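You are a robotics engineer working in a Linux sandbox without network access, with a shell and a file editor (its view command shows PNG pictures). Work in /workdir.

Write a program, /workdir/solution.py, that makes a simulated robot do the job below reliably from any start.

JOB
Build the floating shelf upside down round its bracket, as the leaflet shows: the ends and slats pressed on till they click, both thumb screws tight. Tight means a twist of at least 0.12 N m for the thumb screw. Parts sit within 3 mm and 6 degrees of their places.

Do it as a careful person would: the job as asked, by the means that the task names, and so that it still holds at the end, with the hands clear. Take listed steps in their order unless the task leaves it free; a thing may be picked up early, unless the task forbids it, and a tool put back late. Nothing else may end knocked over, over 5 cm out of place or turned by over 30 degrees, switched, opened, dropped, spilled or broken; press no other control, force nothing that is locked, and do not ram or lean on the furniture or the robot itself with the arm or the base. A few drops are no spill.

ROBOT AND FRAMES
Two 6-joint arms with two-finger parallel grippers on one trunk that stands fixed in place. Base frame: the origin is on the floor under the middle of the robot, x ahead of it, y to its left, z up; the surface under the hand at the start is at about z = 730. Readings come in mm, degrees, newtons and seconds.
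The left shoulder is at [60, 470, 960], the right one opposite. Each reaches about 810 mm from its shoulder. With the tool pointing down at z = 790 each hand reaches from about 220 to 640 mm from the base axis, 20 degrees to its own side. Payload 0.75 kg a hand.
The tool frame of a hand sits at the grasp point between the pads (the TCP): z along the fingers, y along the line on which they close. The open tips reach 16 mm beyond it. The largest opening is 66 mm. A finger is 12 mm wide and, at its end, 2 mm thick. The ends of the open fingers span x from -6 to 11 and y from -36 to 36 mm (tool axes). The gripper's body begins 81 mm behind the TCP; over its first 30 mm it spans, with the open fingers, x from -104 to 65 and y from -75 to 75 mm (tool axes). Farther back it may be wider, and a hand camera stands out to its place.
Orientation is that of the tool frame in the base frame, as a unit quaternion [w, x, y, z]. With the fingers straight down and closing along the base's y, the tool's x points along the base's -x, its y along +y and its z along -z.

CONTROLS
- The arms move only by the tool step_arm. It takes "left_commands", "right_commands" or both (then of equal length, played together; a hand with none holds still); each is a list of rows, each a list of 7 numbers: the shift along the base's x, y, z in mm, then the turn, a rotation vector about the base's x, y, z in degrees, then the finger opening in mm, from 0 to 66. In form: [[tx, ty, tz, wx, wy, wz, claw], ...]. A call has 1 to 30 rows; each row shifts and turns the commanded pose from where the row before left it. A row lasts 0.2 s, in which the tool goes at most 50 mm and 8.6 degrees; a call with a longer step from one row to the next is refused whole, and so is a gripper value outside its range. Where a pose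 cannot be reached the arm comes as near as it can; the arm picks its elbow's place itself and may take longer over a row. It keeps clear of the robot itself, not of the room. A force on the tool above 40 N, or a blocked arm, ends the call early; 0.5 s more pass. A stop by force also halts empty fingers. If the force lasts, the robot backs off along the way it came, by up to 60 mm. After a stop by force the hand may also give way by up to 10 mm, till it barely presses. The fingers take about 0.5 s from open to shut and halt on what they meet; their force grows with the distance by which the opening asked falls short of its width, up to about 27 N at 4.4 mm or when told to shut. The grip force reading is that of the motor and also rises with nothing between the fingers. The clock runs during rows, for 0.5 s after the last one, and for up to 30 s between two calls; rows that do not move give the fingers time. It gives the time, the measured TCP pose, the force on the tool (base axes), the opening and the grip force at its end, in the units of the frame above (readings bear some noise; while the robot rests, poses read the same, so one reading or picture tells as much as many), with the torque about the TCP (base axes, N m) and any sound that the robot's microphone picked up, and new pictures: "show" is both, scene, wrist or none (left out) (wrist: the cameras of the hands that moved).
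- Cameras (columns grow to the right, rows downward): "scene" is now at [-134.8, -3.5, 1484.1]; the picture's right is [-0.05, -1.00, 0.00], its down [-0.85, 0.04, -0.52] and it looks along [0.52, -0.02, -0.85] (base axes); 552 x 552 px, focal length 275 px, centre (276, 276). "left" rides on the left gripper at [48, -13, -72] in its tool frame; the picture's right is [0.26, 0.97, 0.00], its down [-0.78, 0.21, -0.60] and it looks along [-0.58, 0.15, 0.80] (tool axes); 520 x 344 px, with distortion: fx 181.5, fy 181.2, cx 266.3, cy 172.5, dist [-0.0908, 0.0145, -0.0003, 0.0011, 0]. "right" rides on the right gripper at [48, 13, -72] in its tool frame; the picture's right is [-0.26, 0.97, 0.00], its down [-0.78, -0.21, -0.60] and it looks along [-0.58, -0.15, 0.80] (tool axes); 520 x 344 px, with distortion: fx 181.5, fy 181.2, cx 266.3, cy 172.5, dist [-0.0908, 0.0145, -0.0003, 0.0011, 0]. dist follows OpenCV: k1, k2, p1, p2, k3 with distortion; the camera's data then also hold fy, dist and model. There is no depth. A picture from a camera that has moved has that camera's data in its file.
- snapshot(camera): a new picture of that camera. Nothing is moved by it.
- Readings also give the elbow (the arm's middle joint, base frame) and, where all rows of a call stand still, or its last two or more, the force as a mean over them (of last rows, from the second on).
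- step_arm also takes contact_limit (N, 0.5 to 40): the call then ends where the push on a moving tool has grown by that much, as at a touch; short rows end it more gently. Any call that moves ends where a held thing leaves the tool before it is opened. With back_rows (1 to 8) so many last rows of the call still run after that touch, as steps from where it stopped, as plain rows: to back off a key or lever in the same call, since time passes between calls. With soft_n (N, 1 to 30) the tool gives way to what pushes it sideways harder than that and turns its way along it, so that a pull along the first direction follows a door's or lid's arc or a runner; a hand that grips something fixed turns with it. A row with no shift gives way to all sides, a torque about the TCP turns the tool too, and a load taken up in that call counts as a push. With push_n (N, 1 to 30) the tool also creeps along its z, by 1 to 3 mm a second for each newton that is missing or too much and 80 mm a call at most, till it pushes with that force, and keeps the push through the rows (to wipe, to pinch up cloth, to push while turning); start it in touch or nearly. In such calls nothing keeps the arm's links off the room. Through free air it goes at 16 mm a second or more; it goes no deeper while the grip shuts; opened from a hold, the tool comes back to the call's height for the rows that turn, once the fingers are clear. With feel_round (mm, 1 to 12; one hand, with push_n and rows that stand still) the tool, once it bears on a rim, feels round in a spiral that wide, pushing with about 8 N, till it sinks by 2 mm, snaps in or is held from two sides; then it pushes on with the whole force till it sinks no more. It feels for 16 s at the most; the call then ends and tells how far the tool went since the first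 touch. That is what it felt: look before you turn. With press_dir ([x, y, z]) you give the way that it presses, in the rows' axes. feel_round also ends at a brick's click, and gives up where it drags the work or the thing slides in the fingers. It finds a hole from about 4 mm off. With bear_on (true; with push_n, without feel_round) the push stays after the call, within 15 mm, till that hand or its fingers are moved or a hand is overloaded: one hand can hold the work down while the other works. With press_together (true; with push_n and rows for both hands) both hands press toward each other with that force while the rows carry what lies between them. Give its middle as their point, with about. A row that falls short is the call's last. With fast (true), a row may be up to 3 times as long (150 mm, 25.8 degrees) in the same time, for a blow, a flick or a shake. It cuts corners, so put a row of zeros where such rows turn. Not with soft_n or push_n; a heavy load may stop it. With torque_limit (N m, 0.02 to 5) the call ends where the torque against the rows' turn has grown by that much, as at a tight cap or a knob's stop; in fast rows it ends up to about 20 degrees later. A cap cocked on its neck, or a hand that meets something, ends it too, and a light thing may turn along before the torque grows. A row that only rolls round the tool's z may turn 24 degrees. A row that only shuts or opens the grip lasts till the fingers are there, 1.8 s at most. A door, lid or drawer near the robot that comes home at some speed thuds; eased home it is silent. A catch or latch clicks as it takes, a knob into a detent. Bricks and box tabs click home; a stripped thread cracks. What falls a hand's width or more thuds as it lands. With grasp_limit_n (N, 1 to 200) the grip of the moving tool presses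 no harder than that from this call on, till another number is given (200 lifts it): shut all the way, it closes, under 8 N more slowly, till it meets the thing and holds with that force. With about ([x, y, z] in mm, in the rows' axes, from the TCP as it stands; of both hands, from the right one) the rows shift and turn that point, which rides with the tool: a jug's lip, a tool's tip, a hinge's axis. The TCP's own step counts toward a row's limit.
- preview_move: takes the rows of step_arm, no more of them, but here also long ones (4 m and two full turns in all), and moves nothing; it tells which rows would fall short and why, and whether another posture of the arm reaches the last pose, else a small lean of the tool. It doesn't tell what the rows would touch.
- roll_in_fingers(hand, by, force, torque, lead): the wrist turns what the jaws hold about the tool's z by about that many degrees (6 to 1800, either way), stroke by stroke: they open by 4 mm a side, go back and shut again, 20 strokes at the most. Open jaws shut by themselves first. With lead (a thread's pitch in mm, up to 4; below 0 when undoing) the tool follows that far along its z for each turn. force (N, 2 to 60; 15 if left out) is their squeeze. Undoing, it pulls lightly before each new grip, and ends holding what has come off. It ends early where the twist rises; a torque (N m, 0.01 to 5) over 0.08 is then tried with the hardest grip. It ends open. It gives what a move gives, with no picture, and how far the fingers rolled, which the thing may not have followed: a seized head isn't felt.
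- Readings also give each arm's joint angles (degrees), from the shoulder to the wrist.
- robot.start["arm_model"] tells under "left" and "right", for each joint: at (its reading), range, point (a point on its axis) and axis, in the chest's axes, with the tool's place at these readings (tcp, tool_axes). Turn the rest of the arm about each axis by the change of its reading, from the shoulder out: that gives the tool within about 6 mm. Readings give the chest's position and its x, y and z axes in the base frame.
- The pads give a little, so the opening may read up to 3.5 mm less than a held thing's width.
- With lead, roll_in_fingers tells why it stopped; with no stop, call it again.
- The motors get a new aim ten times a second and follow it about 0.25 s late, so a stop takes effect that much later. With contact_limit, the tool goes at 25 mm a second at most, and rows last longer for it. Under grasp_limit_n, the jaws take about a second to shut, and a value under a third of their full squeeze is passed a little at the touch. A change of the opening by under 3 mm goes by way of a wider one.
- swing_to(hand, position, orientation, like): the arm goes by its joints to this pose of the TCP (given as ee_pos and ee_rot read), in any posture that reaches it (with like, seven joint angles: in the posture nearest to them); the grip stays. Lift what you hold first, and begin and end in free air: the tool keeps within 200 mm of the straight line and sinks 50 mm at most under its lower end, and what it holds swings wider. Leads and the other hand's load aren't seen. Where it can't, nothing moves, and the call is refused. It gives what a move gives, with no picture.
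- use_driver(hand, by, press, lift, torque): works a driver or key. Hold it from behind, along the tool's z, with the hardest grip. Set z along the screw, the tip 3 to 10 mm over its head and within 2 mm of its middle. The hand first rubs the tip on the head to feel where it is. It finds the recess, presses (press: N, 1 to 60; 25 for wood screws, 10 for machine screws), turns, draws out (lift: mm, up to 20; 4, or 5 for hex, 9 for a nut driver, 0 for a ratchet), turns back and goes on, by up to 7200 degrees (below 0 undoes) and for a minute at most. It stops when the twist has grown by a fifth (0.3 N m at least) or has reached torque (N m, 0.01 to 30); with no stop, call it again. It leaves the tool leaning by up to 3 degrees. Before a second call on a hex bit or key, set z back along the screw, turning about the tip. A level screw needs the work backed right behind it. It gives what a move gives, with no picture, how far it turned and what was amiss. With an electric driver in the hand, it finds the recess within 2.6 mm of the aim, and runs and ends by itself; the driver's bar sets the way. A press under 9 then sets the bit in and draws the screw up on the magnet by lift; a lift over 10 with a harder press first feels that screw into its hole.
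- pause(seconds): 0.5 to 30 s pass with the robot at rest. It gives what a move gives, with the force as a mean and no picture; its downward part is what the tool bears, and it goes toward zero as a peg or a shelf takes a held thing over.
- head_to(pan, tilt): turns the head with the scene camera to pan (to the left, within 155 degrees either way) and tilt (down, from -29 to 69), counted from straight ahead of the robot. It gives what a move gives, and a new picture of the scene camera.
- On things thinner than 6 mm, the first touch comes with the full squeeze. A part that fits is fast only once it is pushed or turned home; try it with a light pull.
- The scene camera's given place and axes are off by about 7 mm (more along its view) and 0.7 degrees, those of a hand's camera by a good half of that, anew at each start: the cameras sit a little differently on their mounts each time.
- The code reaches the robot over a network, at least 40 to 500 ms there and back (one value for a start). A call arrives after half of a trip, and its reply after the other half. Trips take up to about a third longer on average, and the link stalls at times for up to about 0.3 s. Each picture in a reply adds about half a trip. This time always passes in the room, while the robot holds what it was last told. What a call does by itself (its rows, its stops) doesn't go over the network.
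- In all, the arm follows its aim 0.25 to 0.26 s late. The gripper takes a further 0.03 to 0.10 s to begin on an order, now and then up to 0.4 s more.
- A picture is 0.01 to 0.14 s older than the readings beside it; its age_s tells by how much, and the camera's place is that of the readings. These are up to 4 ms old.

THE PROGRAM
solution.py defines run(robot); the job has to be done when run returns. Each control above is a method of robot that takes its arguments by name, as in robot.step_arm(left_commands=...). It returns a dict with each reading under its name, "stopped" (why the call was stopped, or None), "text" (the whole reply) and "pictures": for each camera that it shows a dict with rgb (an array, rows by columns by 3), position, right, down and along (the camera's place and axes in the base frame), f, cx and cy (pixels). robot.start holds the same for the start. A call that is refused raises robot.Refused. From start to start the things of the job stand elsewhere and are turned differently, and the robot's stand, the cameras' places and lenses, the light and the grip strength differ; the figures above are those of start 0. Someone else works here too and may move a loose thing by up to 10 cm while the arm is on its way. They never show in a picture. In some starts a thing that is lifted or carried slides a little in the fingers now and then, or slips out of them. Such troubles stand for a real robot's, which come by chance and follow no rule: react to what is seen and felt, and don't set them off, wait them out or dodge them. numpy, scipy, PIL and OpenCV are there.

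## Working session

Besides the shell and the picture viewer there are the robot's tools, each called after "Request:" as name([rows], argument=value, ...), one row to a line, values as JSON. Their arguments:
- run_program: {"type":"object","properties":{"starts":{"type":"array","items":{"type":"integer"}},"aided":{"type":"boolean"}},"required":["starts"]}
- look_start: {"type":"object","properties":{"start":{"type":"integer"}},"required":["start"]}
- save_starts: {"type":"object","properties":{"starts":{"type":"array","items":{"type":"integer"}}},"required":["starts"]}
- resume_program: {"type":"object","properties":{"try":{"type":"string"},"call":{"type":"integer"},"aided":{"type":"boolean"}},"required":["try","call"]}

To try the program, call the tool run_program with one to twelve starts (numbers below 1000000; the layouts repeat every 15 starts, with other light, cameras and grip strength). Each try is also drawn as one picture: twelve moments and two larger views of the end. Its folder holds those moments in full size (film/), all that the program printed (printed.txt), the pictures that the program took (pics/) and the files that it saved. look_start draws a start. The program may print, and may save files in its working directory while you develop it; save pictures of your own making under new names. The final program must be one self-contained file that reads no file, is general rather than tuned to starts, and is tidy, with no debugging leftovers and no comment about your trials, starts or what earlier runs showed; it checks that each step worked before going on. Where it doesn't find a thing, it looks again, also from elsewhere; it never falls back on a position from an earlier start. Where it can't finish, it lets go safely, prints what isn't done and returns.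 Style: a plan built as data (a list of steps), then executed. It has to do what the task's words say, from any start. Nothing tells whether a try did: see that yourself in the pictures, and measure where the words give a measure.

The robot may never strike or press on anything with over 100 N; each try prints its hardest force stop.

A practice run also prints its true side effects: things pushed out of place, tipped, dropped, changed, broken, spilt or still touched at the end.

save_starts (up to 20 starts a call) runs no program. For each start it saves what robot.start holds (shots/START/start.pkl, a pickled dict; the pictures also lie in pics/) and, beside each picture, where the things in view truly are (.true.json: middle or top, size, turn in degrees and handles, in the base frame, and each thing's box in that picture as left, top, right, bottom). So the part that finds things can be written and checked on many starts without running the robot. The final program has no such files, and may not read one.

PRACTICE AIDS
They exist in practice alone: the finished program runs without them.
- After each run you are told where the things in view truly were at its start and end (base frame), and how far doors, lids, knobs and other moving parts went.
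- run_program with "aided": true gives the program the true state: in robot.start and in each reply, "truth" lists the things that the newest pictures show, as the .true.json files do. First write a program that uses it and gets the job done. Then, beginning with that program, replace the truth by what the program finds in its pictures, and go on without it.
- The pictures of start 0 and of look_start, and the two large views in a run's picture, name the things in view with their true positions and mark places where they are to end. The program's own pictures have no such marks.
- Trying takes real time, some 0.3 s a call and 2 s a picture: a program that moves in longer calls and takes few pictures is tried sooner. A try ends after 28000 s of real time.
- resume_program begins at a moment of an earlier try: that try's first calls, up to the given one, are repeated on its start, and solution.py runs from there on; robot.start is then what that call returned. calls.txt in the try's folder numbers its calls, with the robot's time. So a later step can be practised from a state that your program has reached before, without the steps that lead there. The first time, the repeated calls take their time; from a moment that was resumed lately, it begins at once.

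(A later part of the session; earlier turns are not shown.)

```bash
cd /workdir; cat src/m_plan*; cat src/k_seating*
```

```text
# ---------------------------------------------------------------- the plan

PANEL_X, TRIES = 16.0, 6
PRESSES = {END: [((0, 0, 32), 0)]}
PRESSES.update({shape: [((x, 0, 6), rub) for rub in (0, 3, 5) for x in (150, -150)] for shape in SLATS})


def reach_cost(bench, place):
    """How hard the work is for the arms with the panel in a pose."""
    total, bush_costs = 0, []
    for step in PLAN:
        if step.act is fit:
            part = next(part for part in bench.kit if part.name == step.name)
            costs = np.array([Stop(bench, part, place @ seat, True).costs for seat in alike(part.shape, step.seat)])
            costs += [grasp.cost for grasp in GRASPS[part.shape]]
            if step.how is seat_slat:
                costs += Stop(bench, part, part.pose).costs
            total += min(costs.min(), 40)
            bush_costs += [costs.min((0, 2)).sum()] * (part.shape is SCREW)
    return total + min(bush_costs) + 2 * winding_cost(bench, place)


def winding_cost(bench, place):
    """The strain of holding the tool straight over each thumb screw, with the panel in a pose."""
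    tools = [np.array(alike(SCREW, place @ bush @ shift(z=20) @ DOWN)) for bush in BUSHES.values()]
    return sum(min(strain(arm, each).min() for arm in bench.arms) for each in tools)


def lane_to(bench, target, part):
    """What must be free of a part for the panel to slide to a pose, and for the hands to work there."""
    margin = {END: 16, SCREW: 16, RIB: 4, SPAR: 4}.get(part.shape, 1)
    return [Body(PANEL.surround(margin), [Link(between(bench.panel.pose, target, share))]) for share in (0.1, 0.5, 1)]


def panel_target(bench):
    """Where on the board the panel is best reached, with the fewest things in its way."""
    options = [bench.board.pose @ shift(PANEL_X, y) for y in range(-30, 61, 5)]
    costs = [reach_cost(bench, place) + 1.5 * sum(in_zone(part, lane_to(bench, place, part)) for part in bench.loose())
             for place in options]
    say('targets', np.round(costs, 1))
    return options[np.argmin(costs)]


def perched(bench):
    """The thumb screws that hang on the edge of their block, from where they may fall and roll out of reach."""
    necks = {part: carry(inverse(bench.block.pose) @ part.pose, [18 * Z]) for part in bench.loose("thumb screw")}
    return [part for part, neck in necks.items()
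            if tilt(part.pose) < 30 and BLOCK.clearance(neck)[0] < 9 and norm((neck - BLOCK_HOLES)[:, :2]).min() > 6]


def screws_are_safe(bench, step):
    return bench.tries[step.what] > 1 or not perched(bench)


def panel_is_sure(bench, _):
    return not (bench.knocked and bench.panel.found)


def panel_is_near(bench, step):
    if bench.target is None:
        return False
    begun = any(part.seat is not None for part in bench.kit)
    miss = gap(bench.target, bench.panel.pose)
    if (begun and bench.tries[step.what] > 2) or any(part.shape is SLAT and part.fast for part in bench.kit):
        return True
    return norm(miss[:2]) < 9 + 9 * begun and abs(miss[5]) < 4 + 4 * begun and winding_cost(bench, bench.panel.pose) < np.inf


def bring_panel(bench, _):
    if bench.target is None:
        bench.target = panel_target(bench)
    for part in bench.loose():
        lane = lane_to(bench, bench.target, part)
        if in_zone(part, lane) and (leg := way_out(bench, part, lane)):
            move(bench, leg)
    drag(bench, bench.target)


def lies_in(bench, part, seat):
    """Whether a part lies in a seat, or a slat near enough to be slid there."""
    misses = carry(part.pose, part.shape.corners) - carry(seat_for(bench, part, seat), part.shape.corners)
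    slack = 7 if part.shape in SLATS else 2.5
    return not part.misfit and norm(misses[:, :2]).max() < slack and abs(misses[:, 2]).max() < slack + 1


def settle(bench, part, seat):
    """Takes a part to be in a seat. One that has yet to click stays as high as it was seen."""
    part.put(part.pose if part.shape in PRESSES and not part.fast else seat_for(bench, part, seat), bench.panel)
    part.seat = seat


def fit(bench, step):
    """Brings a part to its seat and seats it, unless it lies there already. What has clicked stays."""
    part = next((part for part in bench.loose(step.name) if lies_in(bench, part, step.seat)), None)
    if part is None:
        job = Seating(bench, *fetch(bench, step.name, step.seat, step.lift))
        part = job.part
        try:
            step.how(job)
        finally:
            if job.clicked and part.shape in PRESSES:
                part.fast = True
                settle(bench, part, step.seat)
                if job.arm.held:
                    let_go(bench, job.arm, bench.panel)
    settle(bench, part, step.seat)


def press_home(bench, step):
    """Presses on a part till it clicks, or is found to have clicked before."""
    part = bench.part_in(step.seat)
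    clicked = any(press(bench, part, *way) for way in PRESSES[part.shape])
    part.fast = clicked or bench.clicks > sum(other.fast and other.shape in PRESSES for other in bench.kit)
    if not part.fast:
        part.seat, part.misfit = None, True
        raise Trouble(f"the {part.name} did not click")
    settle(bench, part, step.seat)


def is_fitted(bench, step):
    return bench.part_in(step.seat) is not None


def is_fast(bench, step):
    return is_fitted(bench, step) and bench.part_in(step.seat).fast


Step = collections.namedtuple("Step", "what act done name seat how lift", defaults=(None, None, None, 0.0))
ACROSS = turn(Z, 90)
END_SEATS = {"right": shift(-4, DOWELS[0], 10), "left": shift(-4, DOWELS[1], 10)}
SLAT_SEATS = {"plain slat": shift(24, 0, 42) @ ACROSS, "drilled slat": shift(-32, 0, 42) @ ACROSS}
BUSHES = {"right": shift(-32, ARMS[0], 48), "left": shift(-32, ARMS[1], 48)}
PLAN = [
    Step("find the board and the panel", lambda bench, _: get_bearings(bench), lambda bench, _: bench.surveyed),
    Step("make sure of the panel's place", lambda bench, _: confirm_panel(bench), panel_is_sure),
    Step("find the parts", lambda bench, _: find_missing(bench), lambda bench, _: not bench.missing()),
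    Step("stand the thumb screws safely", lambda bench, _: carry_off(bench, perched(bench)[0], []), screws_are_safe),
    Step("slide the panel within reach of both hands", bring_panel, panel_is_near),
    *[Step(f"set the {side} rib in its groove", fit, is_fitted, "rib", shift(-4, y, 5), seat_rib)
      for side, y in zip(("right", "middle", "left"), GROOVES)],
    Step("set the spar across the ribs", fit, is_fitted, "spar", shift(-4, 0, 10) @ ACROSS, seat_spar),
    *[step for side, seat in END_SEATS.items() for step in (
        Step(f"set the {side} end on its dowels", fit, is_fitted, "end", seat, seat_end),
        Step(f"press the {side} end till it clicks", press_home, is_fast, "end", seat))],
    Step("slide the bracket through the spar", fit, is_fitted, "bracket", shift(-8.5, 0, 10.3), seat_bracket),
    *[step for name, seat in SLAT_SEATS.items() for step in (
        Step(f"set the {name} on its dowels", fit, is_fitted, name, seat, seat_slat, 7.0),
        Step(f"press the {name} till it clicks", press_home, is_fast, name, seat))],
    *[step for side, seat in BUSHES.items() for step in (
        Step(f"put the {side} thumb screw in", fit, is_fitted, "thumb screw", seat, seat_screw, -THREAD_START),
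        Step(f"tighten the {side} thumb screw", tighten, is_fast, "thumb screw", seat))],
]


def free_hand(bench, arm):
    """Gets a hand empty and clear after some trouble. A part that it still holds is put back."""
    part = arm.held
    arm.send([], rest=3)
    if part and not holds(arm, part.grasp.width):
        arm.held = None
        part.lose()
    if arm.held and part is not bench.panel and part.refuge is not None:
        refuge, part.refuge = part.refuge, None
        if arm.pose[2, 3] < BOARD_Z + 100:
            lift(bench, arm)
        put_down(bench, arm, refuge)
    elif arm.pose[2, 3] < BOARD_Z + 90 or arm.held:
        let_go(bench, arm)


def recover(bench):
    """Frees the hands. One that has come up to the other's part draws back first."""
    for arm in sorted(bench.arms, key=lambda arm: arm.held is not None):
        for _ in range(3):
            try:
                if not arm.held and norm((arm.pose - arm.other.pose)[:3, 3]) < 2 * STAND_OFF:
                    arm.grip(arm.width + 16)
                    arm.glide(arm.pose @ shift(z=-STAND_OFF / 2), 8)
                    park(bench, arm)
                free_hand(bench, arm)
                arm.opening = FULL_OPENING
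                park(bench, arm)
                arm.pin_command()
                break
            except Exception as trouble:
                print("While freeing a hand:", trouble)
                say('TROUBLE2', trouble, '' if isinstance(trouble, Trouble) else traceback.format_exc())


def next_step(bench):
    for part in bench.unsteady():
        if part.absences > 1:
            say('ABSENT', part.name)
            part.lose()
            bench.knocked = True
    return next((step for step in PLAN if not step.done(bench, step)), None)


def run(robot):
    bench = Bench(robot)
    tries = bench.tries
    for _ in range(4 * len(PLAN)):
        step, bench.leg = next_step(bench), None
        if step is None or tries[step.what] == TRIES:
            break
        say('STEP', step.what)
        try:
            step.act(bench, step)
            tries[step.what] = 0 if step.done(bench, step) else tries[step.what] + 1
        except Exception as trouble:
            print(f"Could not {step.what}: {trouble}")
            say('TROUBLE', step.what, trouble, '' if isinstance(trouble, Trouble) else traceback.format_exc())
            tries[step.what] += 1
            bench.failed_legs += [bench.leg] if bench.leg else []
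            bench.knocked |= bench.leg is not None or step.seat is not None
            recover(bench)
    for arm in bench.arms:
        try:
            park(bench, arm)
        except Trouble as trouble:
            print("While clearing the hands:", trouble)
    undone = [step.what for step in PLAN if not step.done(bench, step)]
    print("Not done: " + "; ".join(undone) if undone else "The shelf is built, and both thumb screws are tight.")
# ---------------------------------------------------------------- seating parts on the panel

MOUTH = -51.5


class Seating:
    """Moves a held part near its seat on the panel, or on another base.

    Offsets are in the seat's axes, with x and y counted away from the arm's shoulder. Dips are the
    angles by which the far end and the far side of the part hang low.
    """

    def __init__(self, bench, arm, seat, base=None):
        self.bench, self.arm, self.part, self.seat, self.clicks = bench, arm, arm.held, seat, bench.clicks
        self.base = base or bench.panel
        way = outward(arm, self.place) @ self.place[:3, :3]
        self.signs, self.out = np.where(way < -1e-3, -1, 1), abs(way)
        self.signs[2] = 1
        self.side = np.cross(Z, self.out)

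    @property
    def place(self):
        return self.base.pose @ self.seat

    @property
    def offset(self):
        return gap(self.place, self.part.pose)[:3] * self.signs

    @property
    def clicked(self):
        return self.bench.clicks > self.clicks

    def tool(self, offset, dips=(0, 0)):
        angles = -self.signs[1] * dips[1], self.signs[0] * dips[0], 0
        return tool_for(self.arm, self.place @ twist(np.r_[self.signs * offset, angles]))

    def check(self, size=1.3):
        if self.base is self.bench.panel:
            return self.bench.check(self.arm, self.base, size)
        return self.bench.look(self.arm, {self.base: self.base.level_spread(2, 0.7)})

    def arrive(self, tool):
        travel(self.bench, self.arm, tool, 10)
        check_grip(self.part, self.check())

    def hover(self, offset, dips=(0, 0), above=32):
        """Comes down to an offset, with looks on the way."""
        slope = Z - 0.2 * self.out
        self.arrive(self.tool(offset + above * slope, dips))
        for height in (16, 7):
            self.arm.glide(self.tool(offset + height * slope, dips), 4)
            self.check()
        self.arm.glide(self.tool(offset, dips), 4)
        say('hover', offset, self.offset)

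    def bear(self, spots, force, dips=(0, 0)):
        """Passes over some spots while bearing down. Tells how far the part sank."""
        height = self.offset[2]
        self.arm.through([self.tool(np.r_[spot[:2], height], dips) for spot in spots],
                         push=load(self.arm, -force * Z, self.part.pose[:3, 3]))
        say(' bear', spots[-1][:2], force, (gap(self.place, self.part.pose) * np.r_[self.signs, 1, 1, 1]).round(1), tru(self.arm, self.part.name[:4]))
        return height - self.offset[2]

    def sweep(self, rim, dips, way, dither, back=2.2):
        """Creeps along a way with a low corner bearing on the rim, and levels the part as it sinks in."""
        along, share, sunk = -back, 1.0, self.bear([-back * way] * 3, 3, dips)
        for _ in range(20):
            inside = self.offset[2] < rim - 2.2
            share = max(0.0, share - 0.34 * inside)
            step = 0.8 * (sunk < 1 or share > 0)
            spots = [(along + step * k / 6) * way + np.sin(k * np.pi / 3) * dither for k in range(1, 7)]
            along, sunk = along + step, self.bear(spots, 3 + 1.5 * inside, np.multiply(dips, share))
            if self.clicked or along > 5 or (share == 0 and sunk < 1 and self.offset[2] < 2.5):
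                break

    def leave(self, force=1.0, dips=(0, 0)):
        """Eases the load and lets go. Gives how far the part's corners are then from their places."""
        self.bear([self.offset] * 2, force, dips)
        let_go(self.bench, self.arm, self.base)
        self.part.fast = self.clicked
        return self.inspect()

    def inspect(self, spread=None):
        """Looks for the part in its seat, and gives how far its corners are from their places."""
        part = self.part
        left = part.link.value
        part.put(self.place, self.base)
        self.check()
        view = self.bench.look(self.arm, {part: spread or (0.8, 0.4, 2, 0.3, 100 / part.shape.high[0], 0.3)})
        if part.shape in SLATS and not part.fast:
            self.bench.refit(view, part, part.level_spread(4, 1.2, 2, 1.2))
        misses = carry(part.link.value, part.shape.corners) - carry(self.seat, part.shape.corners)
        say('FINAL', part.name, gap(self.seat, part.link.value), 'high', misses[:, 2].max(), agreement([view], part))
        if agreement([view], part)[0] < 0.48 and not part.fast:
            part.link.value = left
            part.lose()
            raise Trouble(f"the {part.name} is not seen in its place")
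        return misses


def lowest(part, dips):
    """How far a part's low corner hangs under the middle of its foot."""
    return np.radians(dips) @ part.shape.high[:2]


def seat_for(bench, part, seat):
    """The pose in a seat that is nearest to a part's own. A screw keeps its depth."""
    seat = min(alike(part.shape, bench.panel.pose @ seat), key=lambda each: norm(gap(each, part.pose)[3:]))
    return seat @ shift(z=gap(seat, part.pose)[2].clip(-22, -10) * (part.shape is SCREW))


def press(bench, part, spot, rub):
    """Presses on a spot of a part with shut fingers, and tells whether a click was heard.

    With rub, the spot is first slid to its place and round it that far, for a hole to find its dowel.
    """
    panel, clicks = bench.panel, bench.clicks
    point = carry(inverse(panel.pose) @ seat_for(bench, part, part.seat), spot)
    tools = np.array([shift(*point) @ turn(Z, way) @ turn(Y, lean) @ DOWN @ shift(-3.5, 0, -16.3)
                      for way in range(0, 360, 15) for lean in (0, 10, -10, 20, -20)])
    costs = np.array([strain(arm, panel.pose @ tools) + 30 * (1 + tools[:, 2, 2]) for arm in bench.arms])
    side, index = np.unravel_index(costs.argmin(), costs.shape)
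    arm, strokes = bench.arms[side], [(np.zeros((3, 3)), force) for force in (5, 9, 14, 20)]
    park(bench, arm.other)
    travel(bench, arm, moved(panel.pose @ tools[index], 40 * Z), 8)
    bench.check(arm, panel)
    if rub:
        bench.look(arm, {part: part.level_spread(3, 0.8, 2, 0.6)})
        aside = (carry(part.pose, spot) - carry(panel.pose, point)) * (1, 1, 0)
        strokes[:0] = [(spots, 4) for spots in ([aside] * 3, np.linspace(aside, -0.2 * aside, 6),
                                                ring(0, 0, 0, rub / 2, 8), ring(0, 0, 0, rub, 10))]
        say('rub', spot, aside, gap(seat_for(bench, part, part.seat), part.pose), tru(arm, 'slat', 'panel'))
    tool = panel.pose @ tools[index]
    arm.grip(0)
    arm.glide(moved(tool, strokes[0][0][0] + (8 if rub else 4) * Z), 4)
    for spots, force in strokes:
        if bench.clicks == clicks:
            arm.through([moved(tool, each + Z * (arm.pose - tool)[2, 3]) for each in spots],
                        push=load(arm, -force * Z, carry(panel.pose, point)))
            say('press', force, (arm.pose - tool)[:3, 3], tru(arm, 'slat', 'panel'))
    arm.through([arm.pose] * 2)
    arm.glide(moved(arm.pose, 45 * Z), 6)
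    arm.grip(FULL_OPENING)
    bench.check(arm, panel)
    return bench.clicks > clicks


def seat_rib(job):
    rim = 5 + lowest(job.part, (3, 3))
    job.hover((rim + 3) * Z - 2.8 * job.out, (3, 3))
    job.sweep(rim, (3, 3), job.out, 2.5 * job.side)
    job.bear([job.offset + 1.0 * X] * 3, 5)
    job.part.misfit = job.leave()[:, 2].max() > 3
    if job.part.misfit:
        raise Trouble("the rib rides on the rim of its groove")


def seat_spar(job):
    """Pecks till the spar's notches take the ribs, then slides it along them into theirs.

    It is never slid lengthwise while it bears on the ribs, for that would roll them over.
    """
    job.hover(np.array([0, -5, 35.0]))
    for tried, x in enumerate(np.resize([0, 0.7, -0.7, 0, 1.4, -1.4, 0.4, 2.1, -2.1], 27)):
        if tried:
            job.arm.glide(job.tool((x, -5, 42)), 4)
            if tried % 3 == 0:
                job.check()
            job.arm.glide(job.tool((x, -5, 35)), 3)
        stalls = 0
        while stalls < 2 and job.offset[2] > 25:
            stalls += job.bear([(x, -5)] * 2, 2.5 + stalls) < 1
        if job.offset[2] <= 25:
            break
    else:
        raise Trouble("the spar's notches did not take the ribs")
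    for _ in range(8):
        if job.offset[2] < 15.5 or job.bear([(0, -4.5)] * 2, 4, (0, 2)) < 1:
            break
    job.sweep(14, (0, 2), Y, 0.8 * Y, 3.5)
    job.bear([(0, job.offset[1])] * 3, 6)
    if job.offset[2] > 6:
        raise Trouble("the ribs' notches did not take the spar")
    job.leave()


def seat_end(job):
    rim = 6 + lowest(job.part, (1, 2))
    job.hover((rim + 3) * Z - 2.8 * job.out, (1, 2), 40)
    job.sweep(rim, (1, 2), job.out, 2.5 * job.side)
    job.bear([job.offset] * 3, 8)
    if not job.clicked and job.offset[2] > 4:
        raise Trouble("the end did not find its dowels")
    job.leave()


class Threading:
    """Moves the held bracket by the tips of its arms. The first is the one that the hand's camera sees."""

    def __init__(self, job):
        self.job, self.arm = job, job.arm
        self.tips = np.array([(50, y, 16) for y in sorted(ARMS, key=lambda y: y * job.part.grasp.pose[1, 0])])

    @property
    def reach(self):
        """How far each tip is past the mouth of its window."""
        return carry(inverse(self.job.place) @ self.job.part.pose, self.tips)[:, 0] - 50 - MOUTH

    def tool(self, depth, y=0.0, z=0.0, lag=0.0, rise=0.0):
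        """Has the first tip so deep in its window, and the second behind and above it.

        Both tips point a little down, so an upper corner leads and is caught by a window that it passes.
        """
        swing = np.degrees([rise, 0, lag]) / (self.tips[1] - self.tips[0])[1] + np.interp(depth, (10, 20), (4, 2.5)) * Y
        first = self.tips[0] + (MOUTH + depth, y * np.sign(self.tips[0, 1]), z - 0.03 * max(depth, 0))
        return tool_for(self.arm, self.job.place @ pose(rotation_of(swing), first) @ shift(*-self.tips[0]))

    def rub(self, start, end, count):
        """Goes from one set of the tool's measures to another, wagging from side to side."""
        for depth, y, *rest in np.linspace(start, end, count):
            self.arm.through([self.tool(depth, y + side, *rest) for side in (0.7, -0.7, 0)], push=np.zeros(6))

    def goes_in(self, tip, least, tool):
        self.arm.glide(tool, 1.5, push=np.zeros(6))
        self.job.check(2.5)
        say('bracket', tip, self.reach, gap(self.job.place, self.job.part.pose), tru(self.arm, 'bracket', 'panel'))
        return self.reach[tip] > least

    def first_tip(self, y):
        """Rubs the first tip up the spar's face. Tells whether it has found its window."""
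        for depth, z in ((-9, 4), (-4, -3)):
            self.arm.glide(self.tool(depth, y - 2, z, 9, 2), 3)
            self.job.check()
        self.rub((1, y - 2, -3, 9, 2), (5, y + 1.2, 2, 9, 2), 9)
        return self.goes_in(0, 4, self.tool(8, y, 0, 9, 2))

    def second_tip(self, y, sweep):
        """Rubs the second tip up the spar's face, while the first stays in its window."""
        self.arm.glide(self.tool(9, y, 0, 10, -sweep), 2, push=np.zeros(6))
        self.rub((10, y, 0, 6, -sweep), (10, y, 0, 3, sweep - 1), 2 * sweep + 1)
        return self.goes_in(1, 5.5, self.tool(13, y, 0, 3))

    def slides_home(self):
        for x in (-25, -17, -9, -3, 0, 0, 0, 0):
            if x or abs(self.job.offset[0]) > 0.7:
                self.arm.glide(self.tool(x - MOUTH), 2)
                self.job.check()
                say('slide', x, gap(self.job.place, self.job.part.pose), tru(self.arm, 'bracket', 'panel'))
            if self.reach.min() + MOUTH < x - 7:
                break
        return self.reach.min() + MOUTH > -3


def seat_bracket(job):
    """Feels for the spar's windows with one tip after the other, and slides the bracket in."""
    arm, bracket = job.arm, Threading(job)
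    job.arrive(bracket.tool(-14, 0, 25, 9, 2))
    try:
        if not any(bracket.first_tip(y) and (bracket.second_tip(y, 5) or bracket.second_tip(-y, 7)) and bracket.slides_home()
                   for y in (0, 1, -1, 0.5, 2, -2)):
            raise Trouble("the bracket's arms did not go through the windows")
    except Trouble:
        if holds(arm, job.part.grasp.width):
            arm.glide(bracket.tool(-12), 3)
        raise
    job.leave()


def seat_slat(job):
    """Lowers a slat and rubs it round on its dowels. It would hide the shelf, so the first look is from aside."""
    dips = (0, -3.5)
    job.arrive(job.tool((0, -45, 50), dips))
    job.hover(np.array([0, -0.5, 8.0]), dips, 40)
    job.bear([(0, 0)] * 3, 2.5, dips)
    for radius in (1.2, 2.0, 2.8, 3.4, 1.0):
        if not job.clicked:
            job.bear((ring(0, 0, 0, radius, 8) - job.out) * (1, 0.65, 0), 3, dips)
    job.leave(2, dips)


def sink_screw(job, depth):
    """Feels for a hole with the screw's tip, in wider circles till it sinks, lowers it in and lets go."""
    arm, radii, radius = job.arm, iter((0.8, 1.5, 2.2, 2.9, 3.6, 4.3, 5, 3.2, 1.5)), 0
    job.hover(3 * Z, above=40)
    for _ in range(16):
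        if job.bear(ring(0, 0, 0, radius, 6 + int(radius)), 1.5) < 0.8:
            radius = next(radii, None)
        if job.offset[2] < -4.5 or radius is None:
            break
    if job.offset[2] <= -2:
        arm.glide(job.tool(-8 * Z), 1.5)
        job.bench.look(arm)
    if job.offset[2] > -4.5:
        raise Trouble("the thumb screw did not find its hole")
    for z in (-13, -depth):
        arm.glide(job.tool(z * Z), 1.5)
    job.bear([(0, 0)] * 2, 1)
    let_go(job.bench, arm, job.base)
    job.seat = job.seat @ shift(z=-depth)
    job.inspect((0.3, 0.3, 3.5, 1, 1, 0))


def seat_screw(job):
    sink_screw(job, THREAD_START + 2)


def stand_screw(bench, arm, place):
    """If a pose is that of a screw in a bush or in the block, stands the held screw there."""
    for hole in holes(bench):
        if norm((standing_in(hole) - place)[:2, 3]) < 8:
            seat = hole.place @ turn(Z, heading(inverse(standing_in(hole)) @ place))
            sink_screw(Seating(bench, arm, seat, hole.base), min(hole.depth + 2, BLOCK_DEPTH - 1))
            return True
    return False


# ---------------------------------------------------------------- tightening

STROKE, KNOB_OPENING = 160.0, 42.0
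TIGHT, WRUNG = 0.13, (0.21, 0.19, 0.16)


class Winder:
    """Turns a thumb screw that stands in its bush, stroke by stroke, with the fingers straight down."""

    def __init__(self, bench, screw):
        self.bench, self.screw = bench, screw
        tools = np.array(alike(SCREW, screw.pose @ shift(z=37.5) @ DOWN))
        self.arm = min(bench.arms, key=lambda arm: strain(arm, tools).min())

    @property
    def depth(self):
        return (self.screw.seat - self.screw.link.value)[2, 3]

    def tool(self, roll, aside=0.0):
        joints = self.arm.joints_for(self.screw.pose @ shift(z=37.5) @ DOWN)
        if np.isnan(joints).any():
            raise Trouble("no hand reaches the thumb screw")
        return self.arm.true_pose(np.r_[joints[:5], roll]) @ shift(-aside)

    def approach(self):
        arm = self.arm
        park(self.bench, arm.other)
        travel(self.bench, arm, moved(self.tool(-STROKE), 35 * Z), 8)
        self.measure(2.5)
        arm.opening = KNOB_OPENING
        arm.glide(moved(self.tool(-STROKE), 8 * Z), 4)

    def measure(self, spread):
        self.bench.check(self.arm, self.bench.panel)
        view = self.bench.look(self.arm, {self.screw: (0, 0, spread, 0, 0, 0)})
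        say('depth', self.depth, agreement([view], self.screw), tru(self.arm, 'screw', 'panel'))

    def grip(self, aside=0.0, within=1.5):
        """Shuts the fingers on the knob, which may lie aside of the axis, where it fills more of the pads."""
        arm = self.arm
        self.measure(1)
        tool = self.tool(arm.joints[5], aside)
        if arm.miss(tool, 0) > within + 0.5:
            arm.go(tool, within, 3, lever=0, tries=6)
            arm.relax()
        say('grip', gap(tool, arm.pose))
        arm.grip(0)
        if not holds(arm, 22.4):
            raise Trouble("the fingers missed the thumb screw")

    def stroke(self):
        """Turns the screw on, and tells whether the twist has risen to that of a tight screw."""
        arm = self.arm
        self.grip()
        try:
            arm.roll_to(STROKE, 20 if self.depth < THREAD_END - 2 else 8, torque_limit=TIGHT)
            resists = False
        except Trouble:
            resists = "torque" in str(arm.reply["stopped"])
        say('stroke', resists, arm.joints[5], arm.torque, arm.width)
        arm.grip(KNOB_OPENING)
        arm.roll_to(-STROKE)
        return resists

    def restart(self):
        """Lifts a screw that has dropped past the start of its thread, and lowers it upright."""
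        self.grip()
        for depth in (THREAD_START - 5, THREAD_START + 2):
            self.screw.link.value = self.screw.seat @ shift(z=-depth)
            self.arm.glide(self.tool(self.arm.joints[5]), 1.5, rest=1)
        self.arm.grip(KNOB_OPENING)
        self.arm.relax()
        self.measure(3)

    def wring(self):
        """A stop by torque winds back, so the last turn runs on till the pads slip. Gives its twist."""
        arm = self.arm
        self.grip(3.5, 1.0)
        arm.roll_to(arm.aim[5] + 20, 2)
        reached = abs(arm.torque[2]) * holds(arm, 22.4)
        say('finish', reached, arm.torque, arm.width)
        arm.grip(KNOB_OPENING)
        arm.roll_to(-STROKE)
        return reached


def tighten(bench, step):
    winder, idle = Winder(bench, bench.part_in(step.seat)), 0
    winder.approach()
    if winder.depth > THREAD_END - 2 and not winder.screw.turned:
        winder.restart()
    for _ in range(20):
        winder.screw.turned = True
        if winder.stroke():
            winder.measure(1)
            winder.screw.fast = winder.depth > THREAD_END - 2 and any(winder.wring() > least for least in WRUNG)
        idle = idle + 1 if winder.depth > THREAD_END - 1 else 0
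        if winder.screw.fast or idle > 5:
            break
    winder.arm.glide(moved(winder.arm.pose, 45 * Z), 6)
    winder.arm.grip(FULL_OPENING)
    if not winder.screw.fast:
        winder.screw.turned = False
        raise Trouble("the thumb screw did not get tight")
```

```bash
cd /workdir; cat src/f_arm* src/g_scene*
```

```text
# ---------------------------------------------------------------- moving an arm

FULL_OPENING = 66.0
ROWS_PER_CALL = 30
PLAY = np.array([0.09, 1.1, 0.3, 0.12, 0.1, 0.06])
STIFFNESS = np.array([3000, 3900, 6000, 2700, 2700, 2000])
# How wrong the readings may be: six joint angles, the shoulder's place and tilt, and a
# passing error at the tool that is forgotten as the arm moves on.
ERROR_SPREAD = np.array([1.3, 0.2, 0.4, 2.2, 1.6, 2.2, 14, 14, 4, 0.2, 0.25, 0.4, 0.4, 0.5, 0.1, 0.1, 0.1])
PASSING = slice(11, 17)


class Trouble(Exception):
    """A step did not work as planned."""


def tool_reading(reply, hand):
    w, x, y, z = reply[hand + "_ee_rot"]
    return pose(Rotation.from_quat([x, y, z, w]).as_matrix(), reply[hand + "_ee_pos"])


def camera_reading(picture):
    return pose(squared(np.stack([picture["right"], picture["down"], picture["along"]], 1)), picture["position"])


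class Arm:
    """One arm. Poses that go in and out are true ones: the readings' errors are allowed for."""

    def __init__(self, robot, hand):
        self.robot, self.hand, self.other = robot, hand, None
        self.forget()
        self.mount = Link(inverse(tool_reading(robot.start, hand)) @ camera_reading(robot.start["pictures"][hand]))
        self.joints, self.held, self.clicks = None, None, 0
        self.reply = robot.start
        self.read(robot.start)
        self.start_afresh()
        self.command[:3, :3], self.opening = DOWN[:3, :3], FULL_OPENING

    def forget(self):
        self.errors, self.doubt = np.zeros(len(ERROR_SPREAD)), np.diag(ERROR_SPREAD ** 2)

    def true_pose(self, joints, errors=None):
        errors = self.errors if errors is None else errors
        return self.footing(errors) @ forward(self.hand, joints + errors[:6]) @ twist(errors[PASSING])

    def footing(self, errors):
        return shift(*shoulder(self.hand)) @ twist(np.r_[errors[6:11], 0]) @ shift(*-shoulder(self.hand))

    def joints_for(self, target, near=None):
        plain = inverse(self.footing(self.errors)) @ target @ inverse(twist(self.errors[PASSING]))
        return solve(self.hand, plain, near) - self.errors[:6]

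    @property
    def pose(self):
        return self.link.value

    @property
    def torque(self):
        return np.array(self.reply[self.hand + "_ft_torque"])

    def read(self, reply):
        sign = -SIDES[self.hand]
        rough = np.delete(reply[self.hand + "_joint angles"], 2) * (sign, 1, 1, sign, 1, sign)
        joints = solve(self.hand, tool_reading(reply, self.hand), rough)
        joints = rough if np.isnan(joints).any() else joints
        if self.joints is not None:
            keep = np.ones(len(ERROR_SPREAD))
            keep[PASSING] = np.exp(-norm(joints - self.joints) / 40)
            self.errors = self.errors * keep
            self.doubt = self.doubt * np.outer(keep, keep) + np.diag(ERROR_SPREAD ** 2 * (1 - keep ** 2))
        self.joints, self.link = joints, Link(self.true_pose(joints))
        self.width, self.squeeze = reply[self.hand + "_gripper_width"], reply[self.hand + "_grip_force"]

    def call(self, control, **options):
        try:
            self.reply = getattr(self.robot, control)(**options)
        except self.robot.Refused as refusal:
            self.start_afresh()
            raise Trouble(f"a move of the {self.hand} arm was refused: {refusal}") from refusal
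        self.read(self.reply)
        self.other.read(self.reply)
        self.clicks += len(re.findall(r"snap|click", "".join(re.findall(r"heard:.*", self.reply["text"]))))
        return self.reply

    def error_rates(self):
        here = self.true_pose(self.joints)
        return np.array([gap(here, self.true_pose(self.joints, self.errors + step * 0.01)) * 100
                         for step in np.eye(len(self.errors))]).T

    def spread(self):
        """How far the tool may be from where it is thought to be."""
        rates = self.error_rates()
        return np.linalg.cholesky(rates @ self.doubt @ rates.T + np.diag([0.1, 0.1, 0.1, 0.04, 0.04, 0.04]) ** 2)

    def learn(self, doubt):
        """Takes in where a picture has put the tool's link, and the covariance left by that picture."""
        rates, spread = self.error_rates(), self.spread()
        before = spread @ spread.T
        gain = self.doubt @ rates.T @ np.linalg.inv(before)
        self.errors = self.errors + gain @ gap(self.true_pose(self.joints), self.pose)
        self.doubt = self.doubt - gain @ (before - doubt) @ gain.T

    def send(self, aims, rest=0, **options):
        """Commands these joint angles, one row each, then some rows of rest."""
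        rows, sag = [], np.nan_to_num(solve(self.hand, self.command, self.aim) - self.aim)
        for self.aim in aims:
            here, last = forward(self.hand, self.aim + sag), self.command
            step = np.r_[here[:3, 3] - last[:3, 3], vector_of(here @ inverse(last))]
            rolls = not step[:3].round(1).any() and norm(np.cross(step[3:], last[:3, 2])) < 0.1
            count = int(max(norm(step[:3]) / 49, norm(step[3:]) / (23 if rolls else 8.5))) + 1
            step = np.r_[(step[:3] / count).round(1), (step[3:] / count).round(2)]
            rows += [[*map(float, step), self.opening]] * count
            self.command = pose(rotation_of(step[3:] * count) @ last[:3, :3], last[:3, 3] + step[:3] * count)
        rows += [[0.0] * 6 + [float(self.opening)]] * rest
        for first in range(0, len(rows), ROWS_PER_CALL):
            reply = self.call("step_arm", **{self.hand + "_commands": rows[first:first + ROWS_PER_CALL]}, **options)
            if reply["stopped"] or "out of reach" in reply["text"]:
                self.start_afresh()
                raise Trouble(f"the {self.hand} arm was stopped: {reply['stopped'] or 'it does not reach'}")

    def start_afresh(self):
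        """Takes the commanded pose to be the measured one."""
        self.aim, self.wound, self.command = self.joints, np.zeros(6), forward(self.hand, self.joints)

    def pin_command(self):
        """In free air, makes the commanded pose exactly what it is thought to be."""
        x, y, z, w = Rotation.from_matrix(self.command[:3, :3]).as_quat()
        self.call("swing_to", hand=self.hand, position=self.command[:3, 3].tolist(), orientation=[w, x, y, z],
                  like=list(self.reply[self.hand + "_joint angles"]))

    def relax(self):
        """Eases each joint into the middle of its play, where the shaking of a roll does not move it."""
        self.send(list(np.linspace(self.aim, self.joints, 7)[1:]))

    def roll_to(self, angle, stride=20.0, **options):
        """Turns the last joint alone."""
        angles = np.linspace(self.aim[5], angle, int(abs(angle - self.aim[5]) / stride) + 2)[1:]
        self.send([np.r_[self.aim[:5], each] for each in angles], **options)

    def follow(self, path, rest=0, push=None, **options):
        """Goes through these joint angles, leading each joint by the play that its friction takes up.

        With push, a force and a torque about the tool, the joints' springs are wound up to give it.
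        """
        if np.isnan(path).any():
            raise Trouble(f"the {self.hand} arm does not reach")
        aims, lean = [], ((self.aim - self.wound - self.joints) / PLAY).clip(-1, 1)
        self.wound = np.zeros(6)
        if push is not None:
            self.wound = jacobian(self.hand, path[-1]).T @ (push * np.repeat([np.degrees(1), 1], 3)) / STIFFNESS
        start = since = self.joints
        for last, joints in zip([self.joints, *path], path):
            since = np.where((joints - last) * lean < 0, last, since)
            lean = (lean + (joints - last) / 0.15).clip(-1, 1)
            lean[1] = 1 if self.wound[1] > 0 else lean[1]
            aims.append(joints + lean * PLAY + self.wound)
        self.send(aims, rest, **options)
        if push is None:
            slid, lead = (abs(lean) == 1) & ((self.joints - since) * lean > 0.12), self.aim - self.joints
            trust = min(0.3 + abs(self.joints - start).max() / 10, 1)
            self.aim = self.aim + trust * (np.where(slid, lean * PLAY, lead.clip(-PLAY, PLAY)) - lead)

    def through(self, tools, **options):
        """Goes through some poses, one row for each."""
        path = [self.joints]
        for tool in tools:
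            path.append(self.joints_for(tool, path[-1]))
        self.follow(path[1:], **options)

    def glide(self, target, stride=8.0, **options):
        """Goes straight to a pose, by about a stride's length in each row."""
        step = gap(self.pose, target)
        count = int(max(norm(step[:3]) / stride, norm(step[3:]) / (stride / 2))) + 1
        self.through([between(self.pose, target, (k + 1) / count) for k in range(count)], **options)

    def miss(self, target, lever=50.0):
        """How far points that lie a lever's length from the tool are from where they should be."""
        step = gap(self.pose, target)
        return np.hypot(norm(step[:3]), lever * np.radians(norm(step[3:])))

    def go(self, target, within=2.5, stride=8.0, lever=50.0, tries=4):
        """Goes straight to a pose and corrects till it is near enough. Tells whether it got there."""
        for _ in range(tries):
            if self.miss(target, lever) < within:
                break
            self.glide(target, stride, rest=int(self.miss(target) > 12))
        return self.miss(target, lever) < within

    def grip(self, opening, **options):
        self.opening = float(np.clip(opening, 0, FULL_OPENING))
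        self.send([], rest=2, **options)
# ---------------------------------------------------------------- what is known about the bench

MOUNT_SPREAD = (2, 2, 7, 0.4, 0.4, 0.4)
PINCH = shift(3.5, 0, 10)


class Part:
    """A part that lies on the bench (on nothing), is held (on an arm) or rides on the panel.

    While it is held it has a grasp, and a refuge where it can be left. Once it is seen to sit in its
    place it has a seat, and once it has clicked or is tight it is fast. A misfit has to be set in anew.
    """

    grow = -0.1

    def __init__(self, name, shape, place=np.eye(4)):
        self.name, self.shape, self.link, self.on = name, shape, Link(place), None
        self.grasp, self.refuge, self.misfit = None, None, False
        self.found, self.seat, self.fast, self.turned, self.absences = False, None, False, False, 0

    @property
    def chain(self):
        return (self.link,) if self.on is None else (self.on.link, self.link)

    @property
    def pose(self):
        return end_of(self.chain)

    @property
    def middle(self):
        return carry(self.pose, (self.shape.low + self.shape.high) / 2)

    @property
    def length(self):
        return self.pose[:3, np.argmax(self.shape.high - self.shape.low)]

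    @property
    def seen_before(self):
        return self.pose[:3, 3].any()

    def put(self, place, on=None):
        self.on, self.found, self.absences = on, True, 0
        self.link.value = place if on is None else inverse(on.link.value) @ place

    def lose(self):
        """Keeps the pose only as the place from which to search."""
        self.put(self.pose)
        self.found, self.seat, self.fast = False, None, False

    def level_spread(self, side, angle, height=0.0, lean=0.0):
        """A spread in the plane of the bench."""
        return seen_from(inverse(self.pose) @ shift(*self.middle), (side, side, height, lean, lean, angle))

    def loose_spread(self, size):
        """A spread for a part that is not held. Unless it rests on a face, it may lean and rise too."""
        leans = all(norm(self.pose[2, :3] - face[2, :3]) > 1e-4 for face, _ in RESTS[self.shape])
        return self.level_spread(size, size, 0.4 * size * leans, 0.4 * size * leans)

    def held_spread(self, size):
        """A spread between the fingers, where a part slides and swings more than it twists."""
        spread = np.array([size, 0.2, size, 0.4 + self.grasp.droop * size, 1.5 * size, 0.4])
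        return seen_from(inverse(self.link.value) @ PINCH, spread)

    def square_to_pads(self, share=1.0):
        """Takes a held part to lie flat and in the middle between the pads."""
        now, meant = inverse(self.link.value) @ PINCH, self.grasp.pose @ PINCH
        closing = meant[:3, 1]
        swing = np.degrees(np.cross(now[:3, 1], closing)) * (0 if self.grasp.droop else share)
        place = now[:3, 3] + closing * (closing @ (meant - now)[:3, 3]) * share
        self.link.value = PINCH @ inverse(pose(rotation_of(swing) @ now[:3, :3], place))


def fingers_of(arm):
    return [Body(FINGER, [arm.link, Link(finger_pose(side, arm.width))], 1.0) for side in (-1, 1)]


class Bench:
    """The arms, the board with its block for the screws, and the parts."""

    def __init__(self, robot):
        self.robot, self.random, self.surveyed, self.target = robot, np.random.default_rng(0), False, None
        self.kit = [Part(name, shape) for name, shape, count in KIT for _ in range(count)]
        self.board, self.block, self.panel = Part("board", BOARD), Part("block", BLOCK), self.kit[0]
        self.left, self.right = self.arms = [Arm(robot, hand) for hand in SIDES]
        self.left.other, self.right.other = self.right, self.left
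        self.leg, self.failed_legs, self.searches, self.tries, self.knocked = None, [], 0, collections.Counter(), False

    @property
    def trunk(self):
        """The pose of the robot's own stand, as the arms' errors put it."""
        left, right = (arm.errors[6:9] for arm in self.arms)
        return shift(*(left + right) / 2) @ turn(Z, np.degrees((right - left)[0] / 940))

    @property
    def parts(self):
        return [part for part in self.kit if part.found and (self.panel.found or part.on is not self.panel)]

    @property
    def bodies(self):
        return [body for body in (self.board, self.block, *self.parts) if body.found and self.board.found]

    @property
    def clicks(self):
        return self.left.clicks + self.right.clicks

    def with_riders(self, part):
        return [body for body in self.bodies if part.link in body.chain]

    def missing(self, name=None):
        return [part for part in self.kit if not part.found and name in (None, part.name)]

    def loose(self, name=None):
        """The parts that are still to be taken."""
        return [part for part in self.parts if part is not self.panel and part.seat is None
                and not isinstance(part.on, Arm) and name in (None, part.name)]

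    def unsteady(self):
        """The loose parts, and the ribs as long as no spar holds them."""
        seated = [part for part in self.parts if part.seat is not None]
        return self.loose() + seated * all(part.shape is RIB for part in seated)

    def part_in(self, seat):
        return next((part for part in self.kit if part.seat is seat), None)

    def view(self, arm):
        picture = self.robot.snapshot(camera=arm.hand)["pictures"][arm.hand]
        fingers = fingers_of(arm) + (fingers_of(arm.other) if arm.other.held else [])
        return View(picture, [arm.link, arm.mount], self.bodies, fingers)

    def calibrate_camera(self, arm):
        """Finds where the camera sits on the hand, from the edges of the fingers."""
        views = []
        for opening in (10, 30, FULL_OPENING):
            arm.grip(opening)
            views.append(self.view(arm))
            views[-1].bodies = views[-1].fingers
        Fit(views, None, {arm.mount: MOUNT_SPREAD}).seek().refine((2.0, 1.3, 0.8))

    def look(self, arm, sought=None, view=None):
        """Corrects the arm and the parts by a new picture. Sought parts (part: spread) may be far off."""
        view, sought = view or self.view(arm), sought or {}
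        spreads = {arm.link: arm.spread()}
        spreads.update({body.link: body.level_spread(0.5, 0.4) for body in self.bodies[1:] if body.on is None})
        spreads.update({part.link: spread for part, spread in sought.items()})
        if arm.held:
            self.check_hold(view, arm.held)
        fit = Fit([view], [body for body in self.bodies if body is not arm.held], spreads)
        if norm(spreads[arm.link][3:]).max() > 0.4:
            fit.seek([arm.link], [body for body in fit.bodies if body not in sought])
        for part in sought:
            fit.seek([part.link], self.with_riders(part))
        arm.learn(fit.refine().doubt(arm.link))
        self.count_absences(view)
        return view

    def count_absences(self, view):
        """Counts for each unsteady part the pictures in a row that should show it well and do not."""
        for part in self.unsteady():
            if norm(part.middle - view.pose[:3, 3]) < 300:
                share, count = agreement([view], part)
                if count > 0.15 * len(part.shape.points):
                    part.absences = 0 if share > 0.42 else part.absences + (share < 0.3)

    @staticmethod
    def check_hold(view, part):
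        """Follows a part in the fingers, and takes it to have slid only if that fits clearly better."""
        part.square_to_pads(0.5)
        before = part.link.value
        Fit([view], [part], {part.link: part.held_spread(0.25)}).refine()
        for size, doubtful in ((2.5, 1.0), (5.0, 0.55)):
            kept, (score, count) = part.link.value, agreement([view], part)
            if score < doubtful:
                part.link.value = before
                Fit([view], [part], {part.link: part.held_spread(size)}).seek()
                Fit([view], [part], {part.link: part.held_spread(0.4)}).refine()
                if agreement([view], part)[0] < score + max(0.02 * size, 5 / (count + 1)):
                    part.link.value = kept

    def refit(self, view, part, spread):
        """Seeks a part farther off, and moves it only if that fits clearly better. Tells whether it did."""
        bodies, kept = self.with_riders(part), part.link.value
        score = agreement([view], *bodies)[0]
        Fit([view], bodies, {part.link: spread}).seek().refine()
        if agreement([view], *bodies)[0] < score + 0.06:
            part.link.value = kept
        return part.link.value is not kept

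    def check(self, arm, part, size=1.3):
        """Looks at a part, which may have been pushed."""
        view, bodies = self.look(arm, {part: part.loose_spread(size)}), self.with_riders(part)
        if self.refit(view, part, part.level_spread(9, 3)):
            view = self.look(arm, {part: part.loose_spread(1.3)})
        share, count = agreement([view], part)
        if max(share, agreement([view], *bodies)[0]) < 0.36 and count > 0.1 * len(part.shape.points):
            part.lose()
            raise Trouble(f"the {part.name} is not where it was")
        return view
```

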